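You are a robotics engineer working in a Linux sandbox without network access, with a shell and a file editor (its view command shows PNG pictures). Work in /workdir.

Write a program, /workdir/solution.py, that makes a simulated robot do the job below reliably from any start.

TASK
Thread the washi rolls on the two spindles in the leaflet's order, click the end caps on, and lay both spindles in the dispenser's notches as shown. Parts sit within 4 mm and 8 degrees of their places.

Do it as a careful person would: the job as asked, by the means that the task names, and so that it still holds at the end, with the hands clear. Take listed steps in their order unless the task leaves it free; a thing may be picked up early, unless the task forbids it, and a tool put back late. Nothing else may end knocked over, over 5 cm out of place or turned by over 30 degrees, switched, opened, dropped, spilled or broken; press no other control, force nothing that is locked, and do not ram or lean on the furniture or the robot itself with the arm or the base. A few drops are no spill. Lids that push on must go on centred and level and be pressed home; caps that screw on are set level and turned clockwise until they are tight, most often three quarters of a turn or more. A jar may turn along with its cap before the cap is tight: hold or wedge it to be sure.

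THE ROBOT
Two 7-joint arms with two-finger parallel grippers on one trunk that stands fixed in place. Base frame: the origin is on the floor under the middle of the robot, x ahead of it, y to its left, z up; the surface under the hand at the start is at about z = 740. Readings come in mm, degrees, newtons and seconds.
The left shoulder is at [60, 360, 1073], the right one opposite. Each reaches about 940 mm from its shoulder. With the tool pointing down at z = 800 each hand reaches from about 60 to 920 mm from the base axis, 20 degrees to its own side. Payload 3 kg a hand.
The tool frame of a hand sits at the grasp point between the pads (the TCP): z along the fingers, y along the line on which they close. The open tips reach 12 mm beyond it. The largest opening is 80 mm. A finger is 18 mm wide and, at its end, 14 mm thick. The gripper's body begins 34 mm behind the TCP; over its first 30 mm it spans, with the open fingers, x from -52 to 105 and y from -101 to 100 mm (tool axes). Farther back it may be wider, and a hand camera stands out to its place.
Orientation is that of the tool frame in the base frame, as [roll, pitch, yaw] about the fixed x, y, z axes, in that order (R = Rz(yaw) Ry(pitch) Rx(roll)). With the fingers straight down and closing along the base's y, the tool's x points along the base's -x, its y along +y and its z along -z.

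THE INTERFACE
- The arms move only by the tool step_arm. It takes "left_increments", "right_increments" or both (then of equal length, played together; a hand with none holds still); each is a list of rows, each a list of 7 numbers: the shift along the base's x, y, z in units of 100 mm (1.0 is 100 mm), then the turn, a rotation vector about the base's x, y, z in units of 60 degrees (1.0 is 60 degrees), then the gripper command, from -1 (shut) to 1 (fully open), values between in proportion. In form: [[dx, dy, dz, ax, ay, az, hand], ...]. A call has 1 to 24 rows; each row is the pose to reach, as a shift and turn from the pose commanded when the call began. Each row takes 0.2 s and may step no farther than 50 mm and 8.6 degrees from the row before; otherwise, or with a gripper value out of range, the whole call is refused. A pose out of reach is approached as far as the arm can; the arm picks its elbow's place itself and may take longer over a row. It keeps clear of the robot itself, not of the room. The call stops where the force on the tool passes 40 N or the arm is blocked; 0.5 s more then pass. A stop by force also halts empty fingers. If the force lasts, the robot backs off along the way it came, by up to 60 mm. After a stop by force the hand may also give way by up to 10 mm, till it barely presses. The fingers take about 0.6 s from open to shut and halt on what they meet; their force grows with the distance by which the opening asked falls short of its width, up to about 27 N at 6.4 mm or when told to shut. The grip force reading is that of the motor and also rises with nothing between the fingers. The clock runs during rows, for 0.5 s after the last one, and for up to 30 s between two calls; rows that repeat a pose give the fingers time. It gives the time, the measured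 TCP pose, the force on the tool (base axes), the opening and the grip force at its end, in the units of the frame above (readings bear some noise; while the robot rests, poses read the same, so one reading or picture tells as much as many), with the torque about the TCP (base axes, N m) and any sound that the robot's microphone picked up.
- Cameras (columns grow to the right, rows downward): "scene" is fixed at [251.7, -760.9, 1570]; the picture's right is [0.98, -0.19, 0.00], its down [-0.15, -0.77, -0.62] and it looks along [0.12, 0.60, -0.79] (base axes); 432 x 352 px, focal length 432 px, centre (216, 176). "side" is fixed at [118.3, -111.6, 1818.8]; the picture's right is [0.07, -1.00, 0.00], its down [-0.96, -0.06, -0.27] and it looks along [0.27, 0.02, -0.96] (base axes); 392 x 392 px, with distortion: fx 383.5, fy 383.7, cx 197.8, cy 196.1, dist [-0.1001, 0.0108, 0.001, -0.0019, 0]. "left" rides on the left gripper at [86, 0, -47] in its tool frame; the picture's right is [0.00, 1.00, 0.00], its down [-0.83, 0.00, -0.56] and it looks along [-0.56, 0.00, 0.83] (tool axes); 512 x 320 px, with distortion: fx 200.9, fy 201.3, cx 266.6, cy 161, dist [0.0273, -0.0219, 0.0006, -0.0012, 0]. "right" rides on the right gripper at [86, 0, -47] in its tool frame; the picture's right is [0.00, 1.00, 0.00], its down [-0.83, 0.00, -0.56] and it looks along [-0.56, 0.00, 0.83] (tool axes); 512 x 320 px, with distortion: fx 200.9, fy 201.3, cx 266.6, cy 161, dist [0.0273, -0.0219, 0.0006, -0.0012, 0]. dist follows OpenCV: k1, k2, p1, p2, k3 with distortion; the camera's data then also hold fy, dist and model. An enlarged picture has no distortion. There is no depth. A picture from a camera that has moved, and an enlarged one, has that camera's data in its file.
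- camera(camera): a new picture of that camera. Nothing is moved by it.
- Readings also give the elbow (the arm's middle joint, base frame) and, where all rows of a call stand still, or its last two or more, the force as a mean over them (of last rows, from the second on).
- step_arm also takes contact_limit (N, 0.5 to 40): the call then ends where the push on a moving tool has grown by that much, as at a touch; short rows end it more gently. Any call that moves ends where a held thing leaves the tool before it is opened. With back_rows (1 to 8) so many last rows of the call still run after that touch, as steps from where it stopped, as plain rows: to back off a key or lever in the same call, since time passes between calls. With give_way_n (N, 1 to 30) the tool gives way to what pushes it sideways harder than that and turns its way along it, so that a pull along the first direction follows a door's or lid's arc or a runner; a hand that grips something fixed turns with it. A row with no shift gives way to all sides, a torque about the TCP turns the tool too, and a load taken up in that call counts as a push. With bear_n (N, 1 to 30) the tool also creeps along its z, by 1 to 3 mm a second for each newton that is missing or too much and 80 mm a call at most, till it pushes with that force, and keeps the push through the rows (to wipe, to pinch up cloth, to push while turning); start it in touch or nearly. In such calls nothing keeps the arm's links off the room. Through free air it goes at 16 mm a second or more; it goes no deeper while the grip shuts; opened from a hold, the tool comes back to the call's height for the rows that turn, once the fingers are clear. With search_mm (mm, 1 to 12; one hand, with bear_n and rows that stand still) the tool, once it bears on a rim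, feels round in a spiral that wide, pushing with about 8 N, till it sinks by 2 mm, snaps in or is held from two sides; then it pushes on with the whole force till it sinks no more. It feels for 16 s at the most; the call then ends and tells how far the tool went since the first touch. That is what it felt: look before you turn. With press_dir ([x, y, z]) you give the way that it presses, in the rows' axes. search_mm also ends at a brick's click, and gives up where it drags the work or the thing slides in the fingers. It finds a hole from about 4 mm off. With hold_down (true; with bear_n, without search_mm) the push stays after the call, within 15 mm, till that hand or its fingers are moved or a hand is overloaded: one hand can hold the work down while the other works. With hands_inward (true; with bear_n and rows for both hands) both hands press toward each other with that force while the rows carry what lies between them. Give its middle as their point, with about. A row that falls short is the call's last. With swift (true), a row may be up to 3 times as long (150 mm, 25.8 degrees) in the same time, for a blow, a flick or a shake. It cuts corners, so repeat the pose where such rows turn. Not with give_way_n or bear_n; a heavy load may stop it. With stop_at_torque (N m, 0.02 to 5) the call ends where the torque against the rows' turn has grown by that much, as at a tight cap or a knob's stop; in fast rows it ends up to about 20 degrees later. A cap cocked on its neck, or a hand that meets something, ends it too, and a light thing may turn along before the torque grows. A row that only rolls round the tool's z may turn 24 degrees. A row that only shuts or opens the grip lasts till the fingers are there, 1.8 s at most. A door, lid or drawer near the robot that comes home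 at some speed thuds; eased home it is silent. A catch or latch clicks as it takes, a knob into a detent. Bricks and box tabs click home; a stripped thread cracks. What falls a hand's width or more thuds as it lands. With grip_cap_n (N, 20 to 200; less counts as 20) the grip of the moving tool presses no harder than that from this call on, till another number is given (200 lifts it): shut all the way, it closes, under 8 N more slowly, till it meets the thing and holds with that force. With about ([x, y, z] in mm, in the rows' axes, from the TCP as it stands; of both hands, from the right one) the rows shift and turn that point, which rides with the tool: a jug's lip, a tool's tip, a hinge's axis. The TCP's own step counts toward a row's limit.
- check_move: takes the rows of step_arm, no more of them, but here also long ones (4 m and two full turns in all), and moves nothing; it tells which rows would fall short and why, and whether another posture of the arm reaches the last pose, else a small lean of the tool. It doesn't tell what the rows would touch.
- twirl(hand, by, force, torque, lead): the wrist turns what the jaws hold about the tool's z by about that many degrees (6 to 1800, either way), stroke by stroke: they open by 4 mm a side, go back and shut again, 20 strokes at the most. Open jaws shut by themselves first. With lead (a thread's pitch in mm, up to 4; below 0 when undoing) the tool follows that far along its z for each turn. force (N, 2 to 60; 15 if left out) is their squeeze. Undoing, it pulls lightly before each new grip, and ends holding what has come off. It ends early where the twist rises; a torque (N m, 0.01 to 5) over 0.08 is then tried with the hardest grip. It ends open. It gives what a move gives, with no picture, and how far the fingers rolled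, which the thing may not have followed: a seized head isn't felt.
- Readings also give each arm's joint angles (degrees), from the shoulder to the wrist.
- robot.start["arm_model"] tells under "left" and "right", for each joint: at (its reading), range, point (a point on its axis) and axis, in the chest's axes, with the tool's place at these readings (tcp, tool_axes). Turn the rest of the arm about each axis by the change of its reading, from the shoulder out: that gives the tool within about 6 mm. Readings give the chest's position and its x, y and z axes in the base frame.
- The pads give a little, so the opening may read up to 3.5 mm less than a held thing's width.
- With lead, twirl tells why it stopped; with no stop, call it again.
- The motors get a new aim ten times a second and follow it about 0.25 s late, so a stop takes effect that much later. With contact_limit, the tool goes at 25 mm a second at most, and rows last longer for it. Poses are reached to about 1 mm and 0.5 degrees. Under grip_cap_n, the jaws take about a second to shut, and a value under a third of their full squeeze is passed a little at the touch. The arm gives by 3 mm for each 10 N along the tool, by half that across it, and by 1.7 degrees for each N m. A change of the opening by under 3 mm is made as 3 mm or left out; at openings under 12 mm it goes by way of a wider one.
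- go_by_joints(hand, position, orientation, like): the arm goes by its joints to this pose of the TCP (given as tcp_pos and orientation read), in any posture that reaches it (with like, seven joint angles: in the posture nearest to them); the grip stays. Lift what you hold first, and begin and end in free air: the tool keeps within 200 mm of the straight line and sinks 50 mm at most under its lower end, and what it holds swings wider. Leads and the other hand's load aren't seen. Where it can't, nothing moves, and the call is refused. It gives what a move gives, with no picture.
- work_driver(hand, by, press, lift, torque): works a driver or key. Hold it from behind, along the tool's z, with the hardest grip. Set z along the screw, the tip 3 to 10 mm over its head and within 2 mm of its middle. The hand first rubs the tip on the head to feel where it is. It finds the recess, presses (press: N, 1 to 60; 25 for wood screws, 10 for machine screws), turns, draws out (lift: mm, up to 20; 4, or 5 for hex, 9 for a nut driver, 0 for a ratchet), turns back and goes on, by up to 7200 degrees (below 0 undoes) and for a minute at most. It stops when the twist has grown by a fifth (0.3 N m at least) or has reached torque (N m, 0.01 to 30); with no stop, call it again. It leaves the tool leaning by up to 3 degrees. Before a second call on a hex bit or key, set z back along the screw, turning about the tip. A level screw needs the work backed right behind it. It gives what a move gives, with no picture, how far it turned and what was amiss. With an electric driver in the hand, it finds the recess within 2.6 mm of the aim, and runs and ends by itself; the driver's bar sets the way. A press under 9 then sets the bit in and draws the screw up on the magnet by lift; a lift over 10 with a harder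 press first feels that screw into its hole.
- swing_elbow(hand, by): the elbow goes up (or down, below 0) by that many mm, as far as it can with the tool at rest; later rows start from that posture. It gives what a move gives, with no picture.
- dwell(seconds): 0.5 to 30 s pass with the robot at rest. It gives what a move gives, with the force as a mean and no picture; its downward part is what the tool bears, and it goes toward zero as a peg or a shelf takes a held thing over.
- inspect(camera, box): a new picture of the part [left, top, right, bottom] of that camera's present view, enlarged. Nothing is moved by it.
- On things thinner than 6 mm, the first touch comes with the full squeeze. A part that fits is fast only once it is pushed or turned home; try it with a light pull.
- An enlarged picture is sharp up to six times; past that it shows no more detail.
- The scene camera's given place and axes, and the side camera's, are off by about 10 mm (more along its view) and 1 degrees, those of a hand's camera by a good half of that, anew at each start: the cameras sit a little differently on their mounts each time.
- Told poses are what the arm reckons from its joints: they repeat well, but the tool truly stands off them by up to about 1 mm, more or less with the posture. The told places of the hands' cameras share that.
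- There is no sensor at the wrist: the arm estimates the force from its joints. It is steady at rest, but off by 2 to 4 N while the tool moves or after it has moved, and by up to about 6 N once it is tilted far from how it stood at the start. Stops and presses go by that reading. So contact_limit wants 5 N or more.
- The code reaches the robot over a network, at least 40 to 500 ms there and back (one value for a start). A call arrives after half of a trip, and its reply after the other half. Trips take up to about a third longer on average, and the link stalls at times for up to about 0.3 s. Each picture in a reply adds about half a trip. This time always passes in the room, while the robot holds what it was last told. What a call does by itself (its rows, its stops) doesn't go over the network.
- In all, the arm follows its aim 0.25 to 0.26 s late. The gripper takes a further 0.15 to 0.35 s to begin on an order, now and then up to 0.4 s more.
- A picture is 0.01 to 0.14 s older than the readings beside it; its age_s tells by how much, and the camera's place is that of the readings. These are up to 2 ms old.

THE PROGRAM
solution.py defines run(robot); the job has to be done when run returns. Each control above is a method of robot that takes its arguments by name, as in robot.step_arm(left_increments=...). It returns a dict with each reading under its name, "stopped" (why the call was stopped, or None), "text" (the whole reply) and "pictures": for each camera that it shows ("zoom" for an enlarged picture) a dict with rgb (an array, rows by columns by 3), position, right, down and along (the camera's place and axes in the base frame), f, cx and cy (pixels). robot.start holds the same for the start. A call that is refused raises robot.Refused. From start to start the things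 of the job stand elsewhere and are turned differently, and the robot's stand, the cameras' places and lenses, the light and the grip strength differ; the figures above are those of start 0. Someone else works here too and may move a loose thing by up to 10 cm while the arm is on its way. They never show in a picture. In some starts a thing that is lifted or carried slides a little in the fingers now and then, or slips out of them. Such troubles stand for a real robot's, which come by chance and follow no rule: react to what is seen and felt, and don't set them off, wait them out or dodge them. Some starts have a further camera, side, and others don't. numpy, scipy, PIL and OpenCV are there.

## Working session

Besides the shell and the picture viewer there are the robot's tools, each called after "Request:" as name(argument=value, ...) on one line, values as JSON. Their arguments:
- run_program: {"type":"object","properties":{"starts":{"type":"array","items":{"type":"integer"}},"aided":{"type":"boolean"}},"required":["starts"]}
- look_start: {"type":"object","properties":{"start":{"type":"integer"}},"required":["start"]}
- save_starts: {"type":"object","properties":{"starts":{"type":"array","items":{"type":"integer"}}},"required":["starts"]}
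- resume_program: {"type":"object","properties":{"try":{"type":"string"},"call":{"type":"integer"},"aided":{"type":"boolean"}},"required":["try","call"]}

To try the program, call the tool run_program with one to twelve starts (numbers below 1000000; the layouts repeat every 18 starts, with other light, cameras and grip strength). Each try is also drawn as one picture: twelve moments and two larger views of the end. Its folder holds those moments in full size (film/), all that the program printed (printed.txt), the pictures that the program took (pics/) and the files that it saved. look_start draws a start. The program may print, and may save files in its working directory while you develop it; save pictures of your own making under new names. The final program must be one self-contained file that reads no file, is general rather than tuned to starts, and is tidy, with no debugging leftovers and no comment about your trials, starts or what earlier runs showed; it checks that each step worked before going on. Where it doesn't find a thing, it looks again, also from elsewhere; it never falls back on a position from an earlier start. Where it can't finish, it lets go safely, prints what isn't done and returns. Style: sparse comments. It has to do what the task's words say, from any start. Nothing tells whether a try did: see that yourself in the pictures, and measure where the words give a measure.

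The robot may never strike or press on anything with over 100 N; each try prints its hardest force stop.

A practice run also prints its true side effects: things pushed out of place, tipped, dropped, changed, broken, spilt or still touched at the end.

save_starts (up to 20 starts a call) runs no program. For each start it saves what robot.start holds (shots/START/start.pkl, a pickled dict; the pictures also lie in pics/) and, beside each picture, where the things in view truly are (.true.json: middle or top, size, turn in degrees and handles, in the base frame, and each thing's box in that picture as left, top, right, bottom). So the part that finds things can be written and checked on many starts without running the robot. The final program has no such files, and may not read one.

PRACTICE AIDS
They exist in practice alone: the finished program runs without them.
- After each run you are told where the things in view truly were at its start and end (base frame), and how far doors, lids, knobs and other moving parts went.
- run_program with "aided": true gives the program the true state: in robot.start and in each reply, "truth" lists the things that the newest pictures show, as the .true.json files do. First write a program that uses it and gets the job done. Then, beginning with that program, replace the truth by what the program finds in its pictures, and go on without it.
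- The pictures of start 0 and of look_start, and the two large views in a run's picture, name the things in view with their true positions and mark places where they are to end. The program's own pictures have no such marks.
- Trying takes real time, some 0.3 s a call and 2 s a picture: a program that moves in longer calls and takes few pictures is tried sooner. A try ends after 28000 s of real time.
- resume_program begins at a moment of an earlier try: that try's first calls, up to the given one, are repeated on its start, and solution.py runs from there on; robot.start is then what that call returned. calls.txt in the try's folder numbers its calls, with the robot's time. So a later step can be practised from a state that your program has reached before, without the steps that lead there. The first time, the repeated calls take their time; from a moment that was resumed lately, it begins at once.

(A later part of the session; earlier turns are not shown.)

Request:
run_program(starts=[1008,2017,3026,4035,5044,6053,7062,8071,9080,10089])

```text
start 1008: the program ran to its end; ended at 736 s after 493 calls; force stops 0; side effects: none; picture: runs/015_start1008/film.png
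truly, at the start (base frame, mm): washi tape dispenser middle [513.0, -86.0, 790.0], turned 77.0 degrees; wooden spindle middle [471.0, 221.0, 807.0], turned -151.0 degrees; red washi roll middle [572.0, 28.0, 756.0], turned -89.0 degrees; orange washi roll middle [597.0, -285.0, 756.0], turned 57.0 degrees; yellow washi roll middle [592.0, 235.0, 756.0], turned -48.0 degrees; green washi roll middle [309.0, 263.0, 756.0], turned 110.0 degrees; teal washi roll middle [544.0, 131.0, 756.0], turned -161.0 degrees; wooden spindle middle [518.0, -402.0, 807.0], turned 41.0 degrees; blue washi roll middle [336.0, -131.0, 756.0], turned -47.0 degrees; purple washi roll middle [327.0, 160.0, 756.0], turned 95.0 degrees; pink washi roll middle [430.0, -441.0, 756.0], turned -152.0 degrees; brown washi roll middle [616.0, -356.0, 754.0], turned 19.0 degrees; black washi roll middle [520.0, -498.0, 756.0], turned 159.0 degrees; white end cap middle [382.0, 262.0, 754.0], turned -34.0 degrees; white end cap middle [316.0, -370.0, 754.0], turned -67.0 degrees; washi dispenser leaflet middle [758.0, -200.0, 873.0], turned -90.0 degrees
truly, at the end (base frame, mm): washi tape dispenser middle [515.0, -87.0, 790.0], turned 77.0 degrees; wooden spindle middle [550.0, -95.0, 795.0], turned 167.0 degrees; red washi roll middle [543.0, -128.0, 794.0], turned 167.0 degrees; orange washi roll middle [546.0, -112.0, 794.0], turned -13.0 degrees; yellow washi roll middle [550.0, -98.0, 794.0], turned 166.0 degrees; green washi roll middle [553.0, -83.0, 794.0], turned -14.0 degrees; teal washi roll middle [556.0, -68.0, 794.0], turned 166.0 degrees; wooden spindle middle [473.0, -76.0, 819.0], turned -13.0 degrees; blue washi roll middle [466.0, -109.0, 818.0], turned 167.0 degrees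; purple washi roll middle [469.0, -94.0, 818.0], turned -14.0 degrees; pink washi roll middle [473.0, -79.0, 818.0], turned 166.0 degrees; brown washi roll middle [476.0, -64.0, 818.0], turned 167.0 degrees; black washi roll middle [480.0, -49.0, 818.0], turned 167.0 degrees; white end cap middle [560.0, -55.0, 795.0], turned 167.0 degrees; white end cap middle [483.0, -36.0, 819.0], turned -13.0 degrees; yellow stamped t-shirt middle [540.0, -783.0, 770.0], its own corners (two of the hem, then the upper outer ends) [[505.0, -772.0, 742.0], [514.0, -714.0, 742.0], [496.0, -751.0, 763.0], [574.0, -783.0, 741.0]], the middle of its top edge [573.0, -720.0, 742.0], 21% lying open
wall 992 cpu 37 pics 205

start 2017: the program ran to its end; ended at 879 s after 512 calls; force stops 0; side effects: none; picture: runs/015_start2017/film.png
truly, at the start (base frame, mm): washi tape dispenser middle [623.0, -44.0, 790.0], turned -91.0 degrees; wooden spindle middle [673.0, 267.0, 807.0], turned 108.0 degrees; red washi roll middle [472.0, 234.0, 756.0], turned -81.0 degrees; orange washi roll middle [454.0, -329.0, 756.0], turned 127.0 degrees; yellow washi roll middle [471.0, 125.0, 756.0], turned 72.0 degrees; green washi roll middle [743.0, -7.0, 756.0], turned 72.0 degrees; teal washi roll middle [574.0, 113.0, 756.0], turned 127.0 degrees; wooden spindle middle [579.0, -365.0, 807.0], turned -103.0 degrees; blue washi roll middle [487.0, -118.0, 756.0], turned -6.0 degrees; purple washi roll middle [455.0, 33.0, 756.0], turned 79.0 degrees; pink washi roll middle [710.0, -408.0, 756.0], turned 151.0 degrees; brown washi roll middle [745.0, -334.0, 756.0], turned -89.0 degrees; black washi roll middle [664.0, -184.0, 756.0], turned -104.0 degrees; white end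 cap middle [572.0, 328.0, 754.0], turned 44.0 degrees; white end cap middle [498.0, -422.0, 754.0], turned -34.0 degrees; washi dispenser project board middle [606.0, -44.0, 750.0], turned -91.0 degrees
truly, at the end (base frame, mm): washi tape dispenser middle [623.0, -44.0, 790.0], turned -91.0 degrees; wooden spindle middle [587.0, -44.0, 795.0], turned 179.0 degrees; red washi roll middle [587.0, -10.0, 794.0], turned -1.0 degrees; orange washi roll middle [587.0, -25.0, 794.0], turned 179.0 degrees; yellow washi roll middle [587.0, -41.0, 794.0], turned 179.0 degrees; green washi roll middle [587.0, -56.0, 794.0], turned 179.0 degrees; teal washi roll middle [586.0, -71.0, 794.0], turned 179.0 degrees; wooden spindle middle [666.0, -46.0, 819.0], turned -1.0 degrees; blue washi roll middle [666.0, -12.0, 818.0], turned 179.0 degrees; purple washi roll middle [666.0, -28.0, 818.0], turned 179.0 degrees; pink washi roll middle [666.0, -43.0, 818.0], turned -1.0 degrees; brown washi roll middle [666.0, -58.0, 818.0], turned -1.0 degrees; black washi roll middle [665.0, -73.0, 818.0], turned -1.0 degrees; white end cap middle [586.0, -85.0, 795.0], turned -1.0 degrees; white end cap middle [665.0, -86.0, 819.0], turned 179.0 degrees; yellow stamped t-shirt middle [689.0, -733.0, 770.0], its own corners (two of the hem, then the upper outer ends) [[654.0, -722.0, 742.0], [664.0, -664.0, 742.0], [645.0, -701.0, 763.0], [724.0, -733.0, 741.0]], the middle of its top edge [722.0, -670.0, 742.0], 21% lying open
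wall 1047 cpu 29 pics 210

start 3026: the program ran to its end; ended at 858 s after 538 calls; force stops 0; side effects: none; picture: runs/015_start3026/film.png
truly, at the start (base frame, mm): washi tape dispenser middle [583.0, 124.0, 790.0], turned 106.0 degrees; wooden spindle middle [646.0, 341.0, 807.0], turned -103.0 degrees; red washi roll middle [381.0, 226.0, 756.0], turned 89.0 degrees; orange washi roll middle [378.0, 85.0, 756.0], turned -140.0 degrees; yellow washi roll middle [619.0, 255.0, 756.0], turned -156.0 degrees; green washi roll middle [544.0, 246.0, 756.0], turned 63.0 degrees; teal washi roll middle [351.0, 355.0, 755.0], turned -97.0 degrees; wooden spindle middle [416.0, -189.0, 807.0], turned -145.0 degrees; blue washi roll middle [455.0, -300.0, 756.0], turned -65.0 degrees; purple washi roll middle [607.0, 409.0, 756.0], turned -120.0 degrees; pink washi roll middle [347.0, -169.0, 756.0], turned -100.0 degrees; brown washi roll middle [585.0, -312.0, 756.0], turned -70.0 degrees; black washi roll middle [396.0, 160.0, 756.0], turned -114.0 degrees; white end cap middle [608.0, 500.0, 754.0], turned -15.0 degrees; white end cap middle [578.0, -177.0, 754.0], turned -168.0 degrees; washi dispenser project board middle [502.0, 96.0, 750.0], turned -92.0 degrees
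truly, at the end (base frame, mm): washi tape dispenser middle [583.0, 124.0, 790.0], turned 106.0 degrees; wooden spindle middle [618.0, 136.0, 795.0], turned -164.0 degrees; red washi roll middle [628.0, 103.0, 794.0], turned 16.0 degrees; orange washi roll middle [623.0, 118.0, 794.0], turned -164.0 degrees; yellow washi roll middle [619.0, 132.0, 794.0], turned -164.0 degrees; green washi roll middle [615.0, 147.0, 794.0], turned 16.0 degrees; teal washi roll middle [611.0, 161.0, 794.0], turned 16.0 degrees; wooden spindle middle [542.0, 113.0, 819.0], turned -164.0 degrees; blue washi roll middle [551.0, 80.0, 818.0], turned 16.0 degrees; purple washi roll middle [547.0, 95.0, 818.0], turned -163.0 degrees; pink washi roll middle [543.0, 109.0, 818.0], turned -163.0 degrees; brown washi roll middle [539.0, 124.0, 818.0], turned 16.0 degrees; black washi roll middle [534.0, 139.0, 818.0], turned -164.0 degrees; white end cap middle [607.0, 175.0, 795.0], turned 16.0 degrees; white end cap middle [531.0, 152.0, 819.0], turned -164.0 degrees; yellow stamped t-shirt middle [589.0, -633.0, 770.0], its own corners (two of the hem, then the upper outer ends) [[554.0, -622.0, 742.0], [564.0, -564.0, 742.0], [545.0, -601.0, 763.0], [624.0, -633.0, 741.0]], the middle of its top edge [622.0, -570.0, 742.0], 21% lying open
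wall 1076 cpu 46 pics 223

start 4035: the program ran to its end; ended at 675 s after 548 calls; force stops 0; side effects: none; picture: runs/015_start4035/film.png
truly, at the start (base frame, mm): washi tape dispenser middle [683.0, -52.0, 790.0], turned 26.0 degrees; wooden spindle middle [456.0, 134.0, 807.0], turned 55.0 degrees; red washi roll middle [523.0, 309.0, 756.0], turned 118.0 degrees; orange washi roll middle [763.0, -351.0, 756.0], turned 54.0 degrees; yellow washi roll middle [468.0, 10.0, 756.0], turned -5.0 degrees; green washi roll middle [616.0, 144.0, 756.0], turned -134.0 degrees; teal washi roll middle [540.0, 136.0, 756.0], turned -144.0 degrees; wooden spindle middle [489.0, -162.0, 807.0], turned -33.0 degrees; blue washi roll middle [676.0, -461.0, 756.0], turned -169.0 degrees; purple washi roll middle [550.0, 11.0, 756.0], turned 49.0 degrees; pink washi roll middle [721.0, -262.0, 756.0], turned 1.0 degrees; brown washi roll middle [483.0, -87.0, 756.0], turned -177.0 degrees; black washi roll middle [497.0, -240.0, 756.0], turned 41.0 degrees; white end cap middle [709.0, 115.0, 754.0], turned 106.0 degrees; white end cap middle [631.0, -238.0, 754.0], turned -104.0 degrees; washi dispenser project board middle [595.0, -62.0, 750.0], turned -88.0 degrees
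truly, at the end (base frame, mm): washi tape dispenser middle [683.0, -52.0, 790.0], turned 26.0 degrees; wooden spindle middle [700.0, -85.0, 795.0], turned 116.0 degrees; red washi roll middle [669.0, -99.0, 794.0], turned -64.0 degrees; orange washi roll middle [683.0, -93.0, 794.0], turned 116.0 degrees; yellow washi roll middle [696.0, -86.0, 794.0], turned 116.0 degrees; green washi roll middle [711.0, -80.0, 794.0], turned -64.0 degrees; teal washi roll middle [724.0, -73.0, 794.0], turned -64.0 degrees; wooden spindle middle [664.0, -13.0, 819.0], turned -64.0 degrees; blue washi roll middle [634.0, -29.0, 818.0], turned 116.0 degrees; purple washi roll middle [647.0, -21.0, 818.0], turned -64.0 degrees; pink washi roll middle [661.0, -15.0, 818.0], turned -64.0 degrees; brown washi roll middle [675.0, -8.0, 818.0], turned 116.0 degrees; black washi roll middle [689.0, -2.0, 818.0], turned -64.0 degrees; white end cap middle [736.0, -68.0, 795.0], turned -64.0 degrees; white end cap middle [701.0, 4.0, 819.0], turned 116.0 degrees; yellow stamped t-shirt middle [690.0, -783.0, 770.0], its own corners (two of the hem, then the upper outer ends) [[655.0, -772.0, 742.0], [664.0, -714.0, 742.0], [646.0, -751.0, 763.0], [724.0, -783.0, 741.0]], the middle of its top edge [723.0, -720.0, 742.0], 21% lying open
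the left hand stopped on its way
wall 912 cpu 42 pics 228

start 5044: the program ran to its end; ended at 1184 s after 713 calls; force stops 0; side effects: none; picture: runs/015_start5044/film.png
truly, at the start (base frame, mm): washi tape dispenser middle [777.0, -67.0, 790.0], turned -180.0 degrees; wooden spindle middle [662.0, 163.0, 807.0], turned 116.0 degrees; red washi roll middle [801.0, 64.0, 756.0], turned 83.0 degrees; orange washi roll middle [546.0, -158.0, 755.0], turned 132.0 degrees; yellow washi roll middle [824.0, 199.0, 756.0], turned 118.0 degrees; green washi roll middle [847.0, 266.0, 756.0], turned 93.0 degrees; teal washi roll middle [780.0, 343.0, 756.0], turned -69.0 degrees; wooden spindle middle [836.0, -183.0, 807.0], turned -176.0 degrees; blue washi roll middle [631.0, -196.0, 756.0], turned 65.0 degrees; purple washi roll middle [566.0, 222.0, 756.0], turned 11.0 degrees; pink washi roll middle [703.0, -382.0, 756.0], turned -56.0 degrees; brown washi roll middle [709.0, -240.0, 756.0], turned 94.0 degrees; black washi roll middle [586.0, -410.0, 756.0], turned -132.0 degrees; white end cap middle [665.0, 349.0, 754.0], turned -28.0 degrees; white end cap middle [857.0, -296.0, 754.0], turned 7.0 degrees; washi dispenser project board middle [705.0, -50.0, 750.0], turned -89.0 degrees
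truly, at the end (base frame, mm): washi tape dispenser middle [777.0, -68.0, 790.0], turned -180.0 degrees; wooden spindle middle [777.0, -31.0, 795.0], turned 91.0 degrees; red washi roll middle [811.0, -30.0, 794.0], turned 91.0 degrees; orange washi roll middle [795.0, -30.0, 794.0], turned 91.0 degrees; yellow washi roll middle [780.0, -31.0, 794.0], turned 91.0 degrees; green washi roll middle [764.0, -31.0, 794.0], turned 91.0 degrees; teal washi roll middle [749.0, -31.0, 794.0], turned -89.0 degrees; wooden spindle middle [777.0, -111.0, 819.0], turned -90.0 degrees; blue washi roll middle [810.0, -111.0, 818.0], turned 90.0 degrees; purple washi roll middle [795.0, -111.0, 818.0], turned 90.0 degrees; pink washi roll middle [780.0, -111.0, 818.0], turned 91.0 degrees; brown washi roll middle [764.0, -111.0, 818.0], turned 90.0 degrees; black washi roll middle [749.0, -111.0, 818.0], turned -90.0 degrees; white end cap middle [736.0, -31.0, 795.0], turned -89.0 degrees; white end cap middle [737.0, -112.0, 819.0], turned 90.0 degrees; yellow stamped t-shirt middle [789.0, -733.0, 770.0], its own corners (two of the hem, then the upper outer ends) [[754.0, -722.0, 742.0], [764.0, -664.0, 742.0], [745.0, -701.0, 763.0], [824.0, -733.0, 741.0]], the middle of its top edge [822.0, -670.0, 742.0], 21% lying open
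not found: spindle
wall 1307 cpu 79 pics 296

start 6053: the program ran to its end; ended at 635 s after 502 calls; force stops 0; side effects: none; picture: runs/015_start6053/film.png
truly, at the start (base frame, mm): washi tape dispenser middle [514.0, 150.0, 790.0], turned -90.0 degrees; wooden spindle middle [533.0, 254.0, 807.0], turned 83.0 degrees; red washi roll middle [424.0, 410.0, 756.0], turned -83.0 degrees; orange washi roll middle [547.0, -248.0, 756.0], turned 34.0 degrees; yellow washi roll middle [638.0, 364.0, 756.0], turned 160.0 degrees; green washi roll middle [452.0, 312.0, 756.0], turned 170.0 degrees; teal washi roll middle [338.0, 343.0, 756.0], turned 90.0 degrees; wooden spindle middle [395.0, 122.0, 807.0], turned 40.0 degrees; blue washi roll middle [393.0, -80.0, 756.0], turned -48.0 degrees; purple washi roll middle [630.0, 259.0, 756.0], turned -96.0 degrees; pink washi roll middle [628.0, 7.0, 756.0], turned 47.0 degrees; brown washi roll middle [356.0, 42.0, 756.0], turned -174.0 degrees; black washi roll middle [644.0, -155.0, 756.0], turned -167.0 degrees; white end cap middle [347.0, 463.0, 754.0], turned -112.0 degrees; white end cap middle [365.0, -169.0, 754.0], turned -101.0 degrees; washi dispenser project board middle [497.0, 150.0, 750.0], turned -90.0 degrees
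truly, at the end (base frame, mm): washi tape dispenser middle [514.0, 150.0, 790.0], turned -90.0 degrees; wooden spindle middle [477.0, 150.0, 795.0], turned -180.0 degrees; red washi roll middle [477.0, 184.0, 794.0], turned 0.0 degrees; orange washi roll middle [477.0, 168.0, 794.0], turned -180.0 degrees; yellow washi roll middle [477.0, 153.0, 794.0], turned -180.0 degrees; green washi roll middle [477.0, 138.0, 794.0], turned -180.0 degrees; teal washi roll middle [477.0, 123.0, 794.0], turned 0.0 degrees; wooden spindle middle [558.0, 151.0, 819.0], turned -180.0 degrees; blue washi roll middle [558.0, 184.0, 818.0], turned 0.0 degrees; purple washi roll middle [557.0, 169.0, 818.0], turned 0.0 degrees; pink washi roll middle [557.0, 154.0, 818.0], turned 180.0 degrees; brown washi roll middle [558.0, 138.0, 818.0], turned -180.0 degrees; black washi roll middle [558.0, 123.0, 818.0], turned 0.0 degrees; white end cap middle [477.0, 109.0, 795.0], turned -180.0 degrees; white end cap middle [558.0, 110.0, 819.0], turned 0.0 degrees; yellow stamped t-shirt middle [589.0, -533.0, 770.0], its own corners (two of the hem, then the upper outer ends) [[555.0, -522.0, 742.0], [564.0, -464.0, 742.0], [545.0, -501.0, 763.0], [624.0, -533.0, 741.0]], the middle of its top edge [623.0, -470.0, 742.0], 21% lying open
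wall 862 cpu 35 pics 209

start 7062: the program ran to its end; ended at 695 s after 523 calls; force stops 0; side effects: none; picture: runs/015_start7062/film.png
truly, at the start (base frame, mm): washi tape dispenser middle [520.0, 70.0, 790.0], turned -90.0 degrees; wooden spindle middle [358.0, 220.0, 807.0], turned 115.0 degrees; red washi roll middle [470.0, 460.0, 756.0], turned 118.0 degrees; orange washi roll middle [441.0, -327.0, 756.0], turned 76.0 degrees; yellow washi roll middle [345.0, 48.0, 756.0], turned 163.0 degrees; green washi roll middle [625.0, 181.0, 756.0], turned -128.0 degrees; teal washi roll middle [380.0, 139.0, 756.0], turned 102.0 degrees; wooden spindle middle [367.0, -191.0, 807.0], turned 20.0 degrees; blue washi roll middle [646.0, 0.0, 756.0], turned 20.0 degrees; purple washi roll middle [395.0, 348.0, 756.0], turned -133.0 degrees; pink washi roll middle [627.0, -253.0, 756.0], turned -134.0 degrees; brown washi roll middle [600.0, -150.0, 756.0], turned 53.0 degrees; black washi roll middle [577.0, -38.0, 756.0], turned -17.0 degrees; white end cap middle [500.0, 336.0, 754.0], turned -89.0 degrees; white end cap middle [558.0, -249.0, 754.0], turned 83.0 degrees; washi dispenser project board middle [503.0, 70.0, 750.0], turned -90.0 degrees
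truly, at the end (base frame, mm): washi tape dispenser middle [520.0, 70.0, 790.0], turned -90.0 degrees; wooden spindle middle [483.0, 70.0, 795.0], turned 180.0 degrees; red washi roll middle [483.0, 104.0, 794.0], turned 180.0 degrees; orange washi roll middle [483.0, 89.0, 794.0], turned 180.0 degrees; yellow washi roll middle [483.0, 73.0, 794.0], turned 0.0 degrees; green washi roll middle [483.0, 58.0, 794.0], turned 180.0 degrees; teal washi roll middle [482.0, 43.0, 794.0], turned 180.0 degrees; wooden spindle middle [562.0, 70.0, 819.0], turned -180.0 degrees; blue washi roll middle [563.0, 103.0, 818.0], turned 0.0 degrees; purple washi roll middle [562.0, 88.0, 818.0], turned 179.0 degrees; pink washi roll middle [562.0, 73.0, 818.0], turned 0.0 degrees; brown washi roll middle [562.0, 57.0, 818.0], turned -180.0 degrees; black washi roll middle [562.0, 42.0, 818.0], turned 0.0 degrees; white end cap middle [483.0, 29.0, 795.0], turned 179.0 degrees; white end cap middle [562.0, 29.0, 819.0], turned -180.0 degrees; yellow stamped t-shirt middle [590.0, -633.0, 770.0], its own corners (two of the hem, then the upper outer ends) [[555.0, -622.0, 742.0], [564.0, -564.0, 742.0], [546.0, -601.0, 763.0], [624.0, -633.0, 741.0]], the middle of its top edge [623.0, -570.0, 742.0], 21% lying open
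wall 943 cpu 37 pics 218

start 8071: the program ran to its end; ended at 623 s after 370 calls; force stops 0; side effects: none; picture: runs/015_start8071/film.png
truly, at the start (base frame, mm): washi tape dispenser middle [507.0, 100.0, 790.0], turned -89.0 degrees; wooden spindle middle [354.0, 255.0, 807.0], turned -1.0 degrees; red washi roll middle [584.0, 249.0, 756.0], turned 62.0 degrees; orange washi roll middle [347.0, 61.0, 756.0], turned -91.0 degrees; yellow washi roll middle [562.0, 481.0, 756.0], turned 103.0 degrees; green washi roll middle [457.0, 473.0, 756.0], turned 44.0 degrees; teal washi roll middle [345.0, 376.0, 756.0], turned 152.0 degrees; wooden spindle middle [609.0, -258.0, 807.0], turned -44.0 degrees; blue washi roll middle [387.0, -85.0, 756.0], turned -60.0 degrees; purple washi roll middle [527.0, 328.0, 756.0], turned 120.0 degrees; pink washi roll middle [522.0, -284.0, 756.0], turned -32.0 degrees; brown washi roll middle [385.0, -218.0, 756.0], turned -101.0 degrees; black washi roll middle [447.0, -302.0, 756.0], turned 61.0 degrees; white end cap middle [645.0, 431.0, 753.0], turned 98.0 degrees; white end cap middle [647.0, -129.0, 754.0], turned 179.0 degrees; washi dispenser leaflet middle [809.0, 36.0, 873.0], turned -84.0 degrees
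truly, at the end (base frame, mm): washi tape dispenser middle [507.0, 100.0, 790.0], turned -89.0 degrees; wooden spindle middle [444.0, 214.0, 807.0], turned -1.0 degrees; red washi roll middle [445.0, 213.0, 773.0], turned 22.0 degrees; orange washi roll middle [445.0, 213.0, 788.0], turned -62.0 degrees; yellow washi roll middle [445.0, 214.0, 803.0], turned 74.0 degrees; green washi roll middle [445.0, 214.0, 818.0], turned 4.0 degrees; teal washi roll middle [445.0, 214.0, 833.0], turned 133.0 degrees; wooden spindle middle [447.0, -16.0, 807.0], turned -15.0 degrees; blue washi roll middle [447.0, -16.0, 773.0], turned -20.0 degrees; purple washi roll middle [448.0, -15.0, 788.0], turned 80.0 degrees; pink washi roll middle [447.0, -15.0, 803.0], turned -2.0 degrees; brown washi roll middle [448.0, -15.0, 818.0], turned -81.0 degrees; black washi roll middle [447.0, -16.0, 833.0], turned 90.0 degrees; white end cap middle [702.0, 423.0, 745.0], turned 96.0 degrees; white end cap middle [647.0, -129.0, 754.0], turned 179.0 degrees; yellow stamped t-shirt middle [590.0, -633.0, 770.0], its own corners (two of the hem, then the upper outer ends) [[555.0, -622.0, 742.0], [564.0, -564.0, 742.0], [546.0, -601.0, 763.0], [624.0, -633.0, 741.0]], the middle of its top edge [623.0, -570.0, 742.0], 21% lying open
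the cap is out of reach
Stopped: too many tries. Not done: capping the front spindle; capping 
wall 806 cpu 244 pics 167

start 9080: the program ran to its end; ended at 702 s after 491 calls; force stops 0; side effects: none; picture: runs/015_start9080/film.png
truly, at the start (base frame, mm): washi tape dispenser middle [470.0, 29.0, 790.0], turned -89.0 degrees; wooden spindle middle [316.0, 342.0, 807.0], turned -161.0 degrees; red washi roll middle [379.0, 275.0, 756.0], turned -69.0 degrees; orange washi roll middle [562.0, -155.0, 756.0], turned -130.0 degrees; yellow washi roll middle [343.0, 126.0, 756.0], turned -130.0 degrees; green washi roll middle [417.0, 391.0, 756.0], turned 67.0 degrees; teal washi roll middle [297.0, 226.0, 756.0], turned 51.0 degrees; wooden spindle middle [448.0, -376.0, 807.0], turned 131.0 degrees; blue washi roll middle [294.0, -63.0, 755.0], turned 154.0 degrees; purple washi roll middle [524.0, 139.0, 756.0], turned -34.0 degrees; pink washi roll middle [304.0, -230.0, 756.0], turned 14.0 degrees; brown washi roll middle [466.0, -305.0, 756.0], turned -65.0 degrees; black washi roll middle [421.0, -161.0, 756.0], turned -54.0 degrees; white end cap middle [598.0, 151.0, 754.0], turned -27.0 degrees; white end cap middle [562.0, -241.0, 754.0], turned 26.0 degrees; washi dispenser project board middle [453.0, 29.0, 750.0], turned -89.0 degrees
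truly, at the end (base frame, mm): washi tape dispenser middle [471.0, 29.0, 790.0], turned -89.0 degrees; wooden spindle middle [433.0, 28.0, 795.0], turned -179.0 degrees; red washi roll middle [433.0, 62.0, 794.0], turned 1.0 degrees; orange washi roll middle [434.0, 47.0, 794.0], turned 1.0 degrees; yellow washi roll middle [433.0, 32.0, 794.0], turned -179.0 degrees; green washi roll middle [434.0, 17.0, 794.0], turned 1.0 degrees; teal washi roll middle [434.0, 2.0, 794.0], turned -179.0 degrees; wooden spindle middle [514.0, 29.0, 819.0], turned -179.0 degrees; blue washi roll middle [514.0, 63.0, 818.0], turned 1.0 degrees; purple washi roll middle [514.0, 48.0, 818.0], turned 1.0 degrees; pink washi roll middle [514.0, 32.0, 818.0], turned -179.0 degrees; brown washi roll middle [514.0, 17.0, 818.0], turned 1.0 degrees; black washi roll middle [515.0, 2.0, 818.0], turned -178.0 degrees; white end cap middle [434.0, -12.0, 795.0], turned 1.0 degrees; white end cap middle [515.0, -12.0, 819.0], turned -179.0 degrees; yellow stamped t-shirt middle [540.0, -683.0, 770.0], its own corners (two of the hem, then the upper outer ends) [[505.0, -672.0, 742.0], [514.0, -614.0, 742.0], [496.0, -651.0, 763.0], [574.0, -683.0, 741.0]], the middle of its top edge [573.0, -620.0, 742.0], 21% lying open
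wall 962 cpu 41 pics 202

start 10089: the program ran to its end; ended at 641 s after 492 calls; force stops 0; side effects: none; picture: runs/015_start10089/film.png
truly, at the start (base frame, mm): washi tape dispenser middle [568.0, -30.0, 790.0], turned -90.0 degrees; wooden spindle middle [536.0, 126.0, 807.0], turned -18.0 degrees; red washi roll middle [677.0, 308.0, 756.0], turned -16.0 degrees; orange washi roll middle [491.0, -254.0, 756.0], turned 89.0 degrees; yellow washi roll middle [599.0, 212.0, 756.0], turned 25.0 degrees; green washi roll middle [396.0, 199.0, 756.0], turned -172.0 degrees; teal washi roll middle [625.0, 88.0, 756.0], turned -118.0 degrees; wooden spindle middle [470.0, -184.0, 807.0], turned -35.0 degrees; blue washi roll middle [685.0, -126.0, 756.0], turned 14.0 degrees; purple washi roll middle [400.0, 68.0, 756.0], turned 132.0 degrees; pink washi roll middle [441.0, -352.0, 756.0], turned 141.0 degrees; brown washi roll middle [602.0, -311.0, 756.0], turned 119.0 degrees; black washi roll middle [418.0, -70.0, 756.0], turned -42.0 degrees; white end cap middle [546.0, 385.0, 754.0], turned -166.0 degrees; white end cap middle [582.0, -455.0, 752.0], turned 175.0 degrees; washi dispenser project board middle [551.0, -30.0, 750.0], turned -90.0 degrees
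truly, at the end (base frame, mm): washi tape dispenser middle [568.0, -30.0, 790.0], turned -90.0 degrees; wooden spindle middle [531.0, -30.0, 795.0], turned 0.0 degrees; red washi roll middle [531.0, 4.0, 794.0], turned 0.0 degrees; orange washi roll middle [532.0, -11.0, 794.0], turned -180.0 degrees; yellow washi roll middle [531.0, -26.0, 794.0], turned 0.0 degrees; green washi roll middle [531.0, -42.0, 794.0], turned -180.0 degrees; teal washi roll middle [531.0, -57.0, 794.0], turned 0.0 degrees; wooden spindle middle [612.0, -30.0, 819.0], turned 0.0 degrees; blue washi roll middle [612.0, 4.0, 818.0], turned -180.0 degrees; purple washi roll middle [612.0, -11.0, 818.0], turned -180.0 degrees; pink washi roll middle [612.0, -26.0, 818.0], turned -180.0 degrees; brown washi roll middle [612.0, -41.0, 818.0], turned -180.0 degrees; black washi roll middle [612.0, -57.0, 818.0], turned 0.0 degrees; white end cap middle [531.0, -71.0, 795.0], turned -180.0 degrees; white end cap middle [612.0, -70.0, 819.0], turned 0.0 degrees; yellow stamped t-shirt middle [640.0, -733.0, 770.0], its own corners (two of the hem, then the upper outer ends) [[605.0, -722.0, 742.0], [614.0, -664.0, 742.0], [596.0, -701.0, 763.0], [674.0, -733.0, 741.0]], the middle of its top edge [673.0, -670.0, 742.0], 21% lying open
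wall 883 cpu 34 pics 205
```

```bash
cd /workdir; ls; ls dev; wc -l dev/p*.py; ls -d */ | head -50
```

```text
__pycache__
build.sh
dev
lf.py
mont.py
pics
runs
shots
solution.py
start0
v
dbg.py
env.py
grid.py
m4.npy
meas1.py
meas2.py
meas3.py
meas4.py
meas5.py
modes.py
mounts.pkl
p1_geom.py
p2_shapes.py
p3_view.py
p4_parts.py
p5_arm.py
p6_find.py
p7_room.py
p8_job.py
sub.py
t1.py
t2.py
t_cal.py
t_col.py
t_col2.py
t_col3.py
t_disc.py
t_elb.py
t_fall0.py
t_log.py
t_ly.py
t_ly2.py
t_mask.py
t_mat.py
t_mat2.py
t_plan.py
t_sc.py
t_seat.py
t_settle.py
t_sp.py
tapes.pkl
tools.py
top.py
torture.py
x0.py
x1.py
   95 dev/p1_geom.py
  107 dev/p2_shapes.py
  167 dev/p3_view.py
   72 dev/p4_parts.py
  234 dev/p5_arm.py
  204 dev/p6_find.py
  259 dev/p7_room.py
  524 dev/p8_job.py
 1662 total
__pycache__/
dev/
pics/
runs/
shots/
start0/
v/
```

```bash
cd /workdir/dev; cat p1_geom.py p2_shapes.py p3_view.py
```

```text
"""Threads the washi rolls on their spindles, caps them and lays them in the dispenser."""
import collections
import contextlib
import functools
import itertools

import cv2
import numpy as np
from scipy.optimize import least_squares
from scipy.spatial.transform import Rotation

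UP = np.array([0.0, 0.0, 1.0])
PIXEL = 0.5
norm = np.linalg.norm


# ---------------------------------------------------------------- geometry

def unit(v):
    return np.asarray(v, float) / norm(v)


def turn(axis, degrees):
    return Rotation.from_rotvec(np.radians(degrees) * np.asarray(axis, float)).as_matrix()


def rot_z(degrees):
    return turn(UP, degrees)


def azimuth(v):
    return np.degrees(np.arctan2(v[1], v[0]))


def heading(degrees):
    return rot_z(degrees)[:, 0]


def wrap(degrees):
    return (degrees + 180) % 360 - 180


def angle(a, b):
    return np.degrees(np.arctan2(norm(np.cross(a, b)), np.dot(a, b)))


def circle(radius, height, count):
    a = np.linspace(0, 2 * np.pi, count, endpoint=False)
    return np.c_[radius * np.cos(a), radius * np.sin(a), np.full(count, height)]


def swing(a, b):
    """The shortest turn that takes direction a to direction b."""
    axis = np.cross(a, b)
    if norm(axis) < 1e-9:
        axis = np.cross(a, [0.6, 0.8, 0.01])
    return turn(unit(axis), angle(a, b))


class Pose:
    def __init__(self, p=(0, 0, 0), R=None):
        self.p = np.array(p, float)
        self.R = np.eye(3) if R is None else np.array(R, float)

    def __mul__(self, other):
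        return Pose(self.p + self.R @ other.p, self.R @ other.R)

    def __call__(self, points):
        return np.asarray(points, float) @ self.R.T + self.p

    def inv(self):
        return Pose(-self.R.T @ self.p, self.R.T)

    def moved(self, shift):
        return Pose(self.p + shift, self.R)

    def nudged(self, step):
        return Pose(self.p + step[:3], Rotation.from_rotvec(step[3:], degrees=True).as_matrix() @ self.R)

    def offset(self, other):
        """The shift and turn (degrees) that nudge this pose to the other."""
        return np.r_[other.p - self.p, Rotation.from_matrix(other.R @ self.R.T).as_rotvec(degrees=True)]

    @property
    def axis(self):
        return self.R[:, 2]

    @property
    def upright(self):
        return abs(self.axis[2]) > 0.7


def along(p, axis):
    return Pose(p, swing(UP, unit(axis)))


# ---------------------------------------------------------------- shapes

MARCH = np.concatenate([[0.8, 1.6, 2.6, 4], np.arange(6, 220, 3.0)])


class Shape:
    def outline(self, eye):
        """Points, tangents and kinds of the edges that are seen from eye, in the shape's frame."""
        points, tangents, kinds = self.edges(eye)
        seen = ~self.hides(points, eye)
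        return points[seen], tangents[seen], kinds[seen]

    def hides(self, points, eye):
        rays = eye - points
        rays /= norm(rays, axis=1, keepdims=True)
        first = (((self.middle - points) * rays).sum(1) - self.size).clip(0)
        hit = (norm(np.cross(self.middle - points, rays), axis=1) < self.size) & (first < norm(eye - points, axis=1))
        if hit.any():
            steps = first[hit, None] + MARCH[MARCH < 2 * self.size]
            hit[hit] = self.inside(points[hit, None] + steps[..., None] * rays[hit, None]).any(1)
        return hit


class Round(Shape):
    """A turned part: tubes (inner radius, outer radius, from, to) and rims (radius, height, kind)."""

    def __init__(self, tubes, rims):
        self.tubes, self.rims = tubes, rims
        self.radius = max(t[1] for t in tubes)
        self.length = max(t[3] for t in tubes)
        self.middle = UP * self.length / 2
        self.size = np.hypot(self.radius, self.length / 2)
        self.pieces = np.array([np.vstack([circle(r, h, 12) for h in ends]) for _, r, *ends in tubes])
        self.skin = np.vstack(self.pieces)
        spread = np.random.default_rng(0).uniform([-self.radius, -self.radius, 0], [self.radius, self.radius, self.length], (2000, 3))
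        self.filling = spread[self.inside(spread)][:80]

    def inside(self, points):
        r, h = np.hypot(points[..., 0], points[..., 1]), points[..., 2]
        hit = np.zeros(r.shape, bool)
        for r0, r1, h0, h1 in self.tubes:
            hit |= (r > r0 + 0.15 * np.sign(r0) - 0.01) & (r < r1 - 0.15) & (h > h0 + 0.05) & (h < h1 - 0.05)
        return hit

    def edges(self, eye):
        points, tangents, kinds = [], [], []
        for r, h, kind in self.rims:
            points.append(circle(r, h, int(12 + 1.6 * r)))
            tangents.append(np.cross(UP, points[-1]) / r)
            kinds.append(np.full(len(points[-1]), kind))
        for _, r, h0, h1 in self.tubes:
            if np.hypot(*eye[:2]) > r + 1 and h1 - h0 > 9:
                h = np.arange(h0 + 2, h1 - 1.5, 2.5)
                for side in (-1, 1):
                    a = np.arctan2(eye[1], eye[0]) + side * np.arccos(r / np.hypot(*eye[:2]))
                    points.append(np.c_[r * np.cos(a) + 0 * h, r * np.sin(a) + 0 * h, h])
                    tangents.append(np.tile(UP, (len(h), 1)))
                    kinds.append(np.zeros(len(h), int))
        return np.vstack(points), np.vstack(tangents), np.concatenate(kinds)

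    def slabs(self, pose):
        lean, rise, way = norm(pose.axis[:2]), abs(pose.axis[2]), heading(azimuth(pose.axis))
        return [[*pose(UP * (h0 + h1) / 2), *way[:2], lean * (h1 - h0) / 2, r * (1 - rise), r * rise, rise * (h1 - h0) / 2 + r * lean]
                for _, r, h0, h1 in self.tubes]


class Blocks(Shape):
    """A part made of boxes (low corner, high corner), with straight edges (from, to)."""

    def __init__(self, boxes, lines=(), spacing=4.0):
        self.boxes = np.array(boxes, float)
        low, high = self.boxes[:, 0].min(0), self.boxes[:, 1].max(0)
        self.middle, self.size = (low + high) / 2, norm(high - low) / 2
        self.pieces = np.array([list(itertools.product(*box.T)) for box in self.boxes])
        self.skin = np.array(list(itertools.product(*zip(low, high))))
        self.points, self.tangents = np.zeros((0, 3)), np.zeros((0, 3))
        for a, b in np.array(lines, float):
            n = max(1, round(norm(b - a) / spacing))
            self.points = np.vstack([self.points, a + np.outer((np.arange(n) + 0.5) / n, b - a)])
            self.tangents = np.vstack([self.tangents, np.tile(unit(b - a), (n, 1))])

    def inside(self, points):
        hit = np.zeros(points.shape[:-1], bool)
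        for low, high in self.boxes:
            hit |= ((points > low + 0.1) & (points < high - 0.1)).all(-1)
        return hit

    def edges(self, eye):
        return self.points, self.tangents, np.zeros(len(self.points), int)

    def slabs(self, pose):
        return [[*pose((low + high) / 2), *unit(pose.R[:2, 0]), *(high - low)[:2] / 2, 0, (high - low)[2] / 2]
                for low, high in self.boxes]


def gap(points, slabs):
    """The least distance from points to upright rounded slabs, each of which reaches down to the table."""
    if not len(slabs):
        return np.inf
    x, y, z, cos, sin, half_u, half_v, radius, half_z = np.array(slabs).T
    points = points[points[:, 2] < max((z + half_z).max(), points[:, 2].min()) + 20]
    dx, dy = points[:, :1] - x, points[:, 1:2] - y
    u, v = abs(dx * cos + dy * sin) - half_u, abs(dy * cos - dx * sin) - half_v
    side = np.hypot(u.clip(0), v.clip(0)) - radius
    return float(np.hypot(side.clip(0), (points[:, 2:] - z - half_z).clip(0)).min())


# ---------------------------------------------------------------- pictures

class View:
    """A picture with its camera; mount corrects the told place of the camera."""

    def __init__(self, picture, mount=None, blockers=()):
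        self.rgb = np.asarray(picture["rgb"], np.float32)
        self.smooth = cv2.GaussianBlur(self.rgb, (0, 0), 0.7)
        axes = np.array([picture["right"], picture["down"], picture["along"]], float).T
        self.told = Pose(picture["position"], Rotation.from_matrix(axes).as_matrix())
        self.mount = mount or [Pose()]
        self.f = np.array([picture["f"], picture.get("fy", picture["f"])], float)
        self.centre = np.array([picture["cx"], picture["cy"]], float) - PIXEL
        self.dist = np.array(picture.get("dist", np.zeros(5)), float)
        self.blockers = list(blockers)
        self.height, self.width = self.rgb.shape[:2]

    @property
    def camera(self):
        return self.told * self.mount[0]

    def free(self):
        """1 where the picture isn't covered by the hand."""
        mask = np.ones((self.height, self.width), np.float32)
        for corners in self.blockers:
            cv2.fillConvexPoly(mask, cv2.convexHull(self.project(corners).round().astype(np.int32)), 0)
        mask[[0, -1]] = mask[:, [0, -1]] = 0
        return mask

    def project(self, points):
        q = self.camera.inv()(points)
        xy = np.clip(q[..., :2] / np.maximum(q[..., 2:], 1.0), -1.9, 1.9)
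        if self.dist.any():
            k1, k2, p1, p2, _ = self.dist
            x, y = xy[..., 0], xy[..., 1]
            r2 = np.minimum(x * x + y * y, 2.9)
            k = 1 + k1 * r2 + k2 * r2 * r2
            xy = np.stack([x * k + 2 * p1 * x * y + p2 * (r2 + 2 * x * x),
                           y * k + 2 * p2 * x * y + p1 * (r2 + 2 * y * y)], -1)
        return xy * self.f + self.centre

    def scale(self, point):
        """Pixels per millimetre at a point."""
        return self.f[0] / max(1.0, self.camera.inv()(point)[2])

    def holds(self, uv, margin=1.0):
        return ((uv > margin) & (uv < np.array([self.width, self.height]) - 1 - margin)).all(-1)

    def sample(self, uv, image=None):
        image = self.smooth if image is None else image
        grid = np.asarray(uv, np.float32).reshape(-1, uv.shape[-2], 2)
        out = cv2.remap(image, grid, None, cv2.INTER_LINEAR, borderMode=cv2.BORDER_REPLICATE)
        return out.reshape(uv.shape[:-1] + image.shape[2:])

    def hidden(self, points, others=()):
        if not len(points):
            return np.zeros(0, bool)
        eye, hit = self.camera.p, self.sample(self.project(points), self.free) < 0.99
        for shape, pose in others:
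            back = pose.inv()
            hit |= shape.hides(back(points), back(eye))
        return hit


def find_edges(view, shape, pose, reach, others=()):
    """For each visible edge point of the shape, the picture's edge within reach (mm) across it."""
    points, tangents, kinds = shape.outline(pose.inv()(view.camera.p))
    world = pose(points)
    uv = view.project(world)
    run = view.project(pose(points + 0.1 * tangents)) - uv
    keep = view.holds(uv, 3) & (norm(run, axis=1) > 0.02 * view.scale(pose.p))
    keep[keep] = ~view.hidden(world[keep], others)
    points, kinds, uv, run = points[keep], kinds[keep], uv[keep], run[keep]
    if len(points) < 8:
        return None
    run /= norm(run, axis=1, keepdims=True)
    normal = np.c_[run[:, 1], -run[:, 0]]
    outward = view.project(pose(points * [1.01, 1.01, 1])) - uv
    normal *= np.where((outward * normal).sum(1) < 0, -1, 1)[:, None]
    span = max(2.5, reach * view.scale(pose(shape.middle)))
    step = max(0.7, span / 14)
    offsets = np.arange(-int(span / step) - 2, int(span / step) + 3) * step
    line = uv[:, None] + offsets[:, None] * normal[:, None]
    image = view.smooth if step < 1.6 else cv2.GaussianBlur(view.rgb, (0, 0), step * 0.55)
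    profile = sum(view.sample(line + s * run[:, None], image) for s in (-1.5, 0, 1.5)) / 3
    change = profile[:, 2:] - profile[:, :-2]
    strength = norm(change, axis=2)
    white = profile.min(2)
    signed = np.maximum(0, kinds[:, None] * (white[:, 2:] - white[:, :-2])) * 1.7
    strength = np.where(kinds[:, None] == 0, strength, signed)
    offsets = offsets[2:-2]
    left, mid, right = strength[:, :-2], strength[:, 1:-1], strength[:, 2:]
    merit = ((mid >= left) & (mid > right)) * mid / (mid + 40) * np.exp(-0.5 * (offsets / (0.7 * span)) ** 2)
    rows, best = np.arange(len(points)), merit.argmax(1)
    a, b, c = left[rows, best], mid[rows, best], right[rows, best]
    found = offsets[best] + step * np.clip(0.5 * (a - c) / np.minimum(a - 2 * b + c, -1e-3), -1, 1)
    weight = np.clip((b - 5) / 15, 0, 1) * (merit.max(1) > 0)
    return dict(points=points, normal=normal, target=uv + found[:, None] * normal, weight=weight,
                offset=found, kinds=kinds, span=span)


def misfit(view, pose, edges):
    return ((view.project(pose(edges["points"])) - edges["target"]) * edges["normal"]).sum(1)


def fit(views, shape, pose, sigma, reaches=(6, 3, 1.5, 0.8), others=()):
    """Moves a shape onto the pictures' edges. sigma: how far it may go (x, y, z in mm, turns in degrees).

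    Gives the pose and the share of its edges that the pictures bear out."""
    shift = Pose(shape.middle)
    start, state, prior = pose * shift, np.zeros(6), 1 / np.asarray(sigma, float)

    def at(x):
        return start.nudged(x) * shift.inv()

    for reach in reaches:
        found = [(v, e) for v in views if (e := find_edges(v, shape, at(state), reach, others))]
        if not found:
            return pose, 0.0
        weight = np.concatenate([e["weight"] for _, e in found])
        span = np.concatenate([np.full(len(e["weight"]), e["span"]) for _, e in found])

        def errors(x):
            return np.concatenate([misfit(v, at(x), e) for v, e in found])

        error = errors(state)
        slope = np.stack([(errors(state + d) - error) / 0.01 for d in np.eye(6) * 0.01], 1)
        step = np.zeros(6)
        for width in (0.6, 0.35, 0.2, 0.15):
            soft = np.maximum(0.6, width * span)
            w = weight / (1 + ((error + slope @ step) / soft) ** 2) ** 2 / (3 * soft) ** 2
            step = np.linalg.solve(slope.T @ (w[:, None] * slope) + np.diag(prior ** 2),
                                   -slope.T @ (w * error) - prior ** 2 * state)
        state = state + step
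    return at(state), support(views, shape, at(state), others)


def support(views, shape, pose, others=()):
    votes = []
    for view in views:
        edges = find_edges(view, shape, pose, 1.0, others)
        if edges:
            slack = max(0.9, 0.3 * view.scale(pose(shape.middle)))
            votes.append(edges["weight"] * np.exp(-0.5 * (edges["offset"] / slack) ** 2))
    return float(np.concatenate(votes).sum() / max(sum(map(len, votes)) + 5, 40)) if votes else 0.0


def best_fit(views, shape, poses, reaches, others=(), sigma=None, enough=1.0):
    """The best of the fits from several poses. Unless sigma is given, what stands level is kept nearly so."""
    best = (None, 0.0)
    for pose in poses:
        free = sigma or ((6, 6, 1, 1.2, 1.2, 5) if angle(pose.axis, UP) < 4 else (6, 6, 3, 7, 7, 7))
        best = max(best, fit(views, shape, pose, free, reaches, others), key=lambda t: t[1])
        if best[1] > enough:
            break
    return best


def absent(view, shape, pose, others):
    """Whether the picture clearly shows that the thing isn't there."""
    points = pose(shape.outline(pose.inv()(view.camera.p))[0])
    if view.scale(pose.p) < 0.6 or np.mean(view.holds(view.project(points), 8) & ~view.hidden(points, others)) < 0.8:
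        return False
    return fit([view], shape, pose, (2, 2, 1, 2, 2, 2), (3, 1.5), others)[1] < 0.3
```

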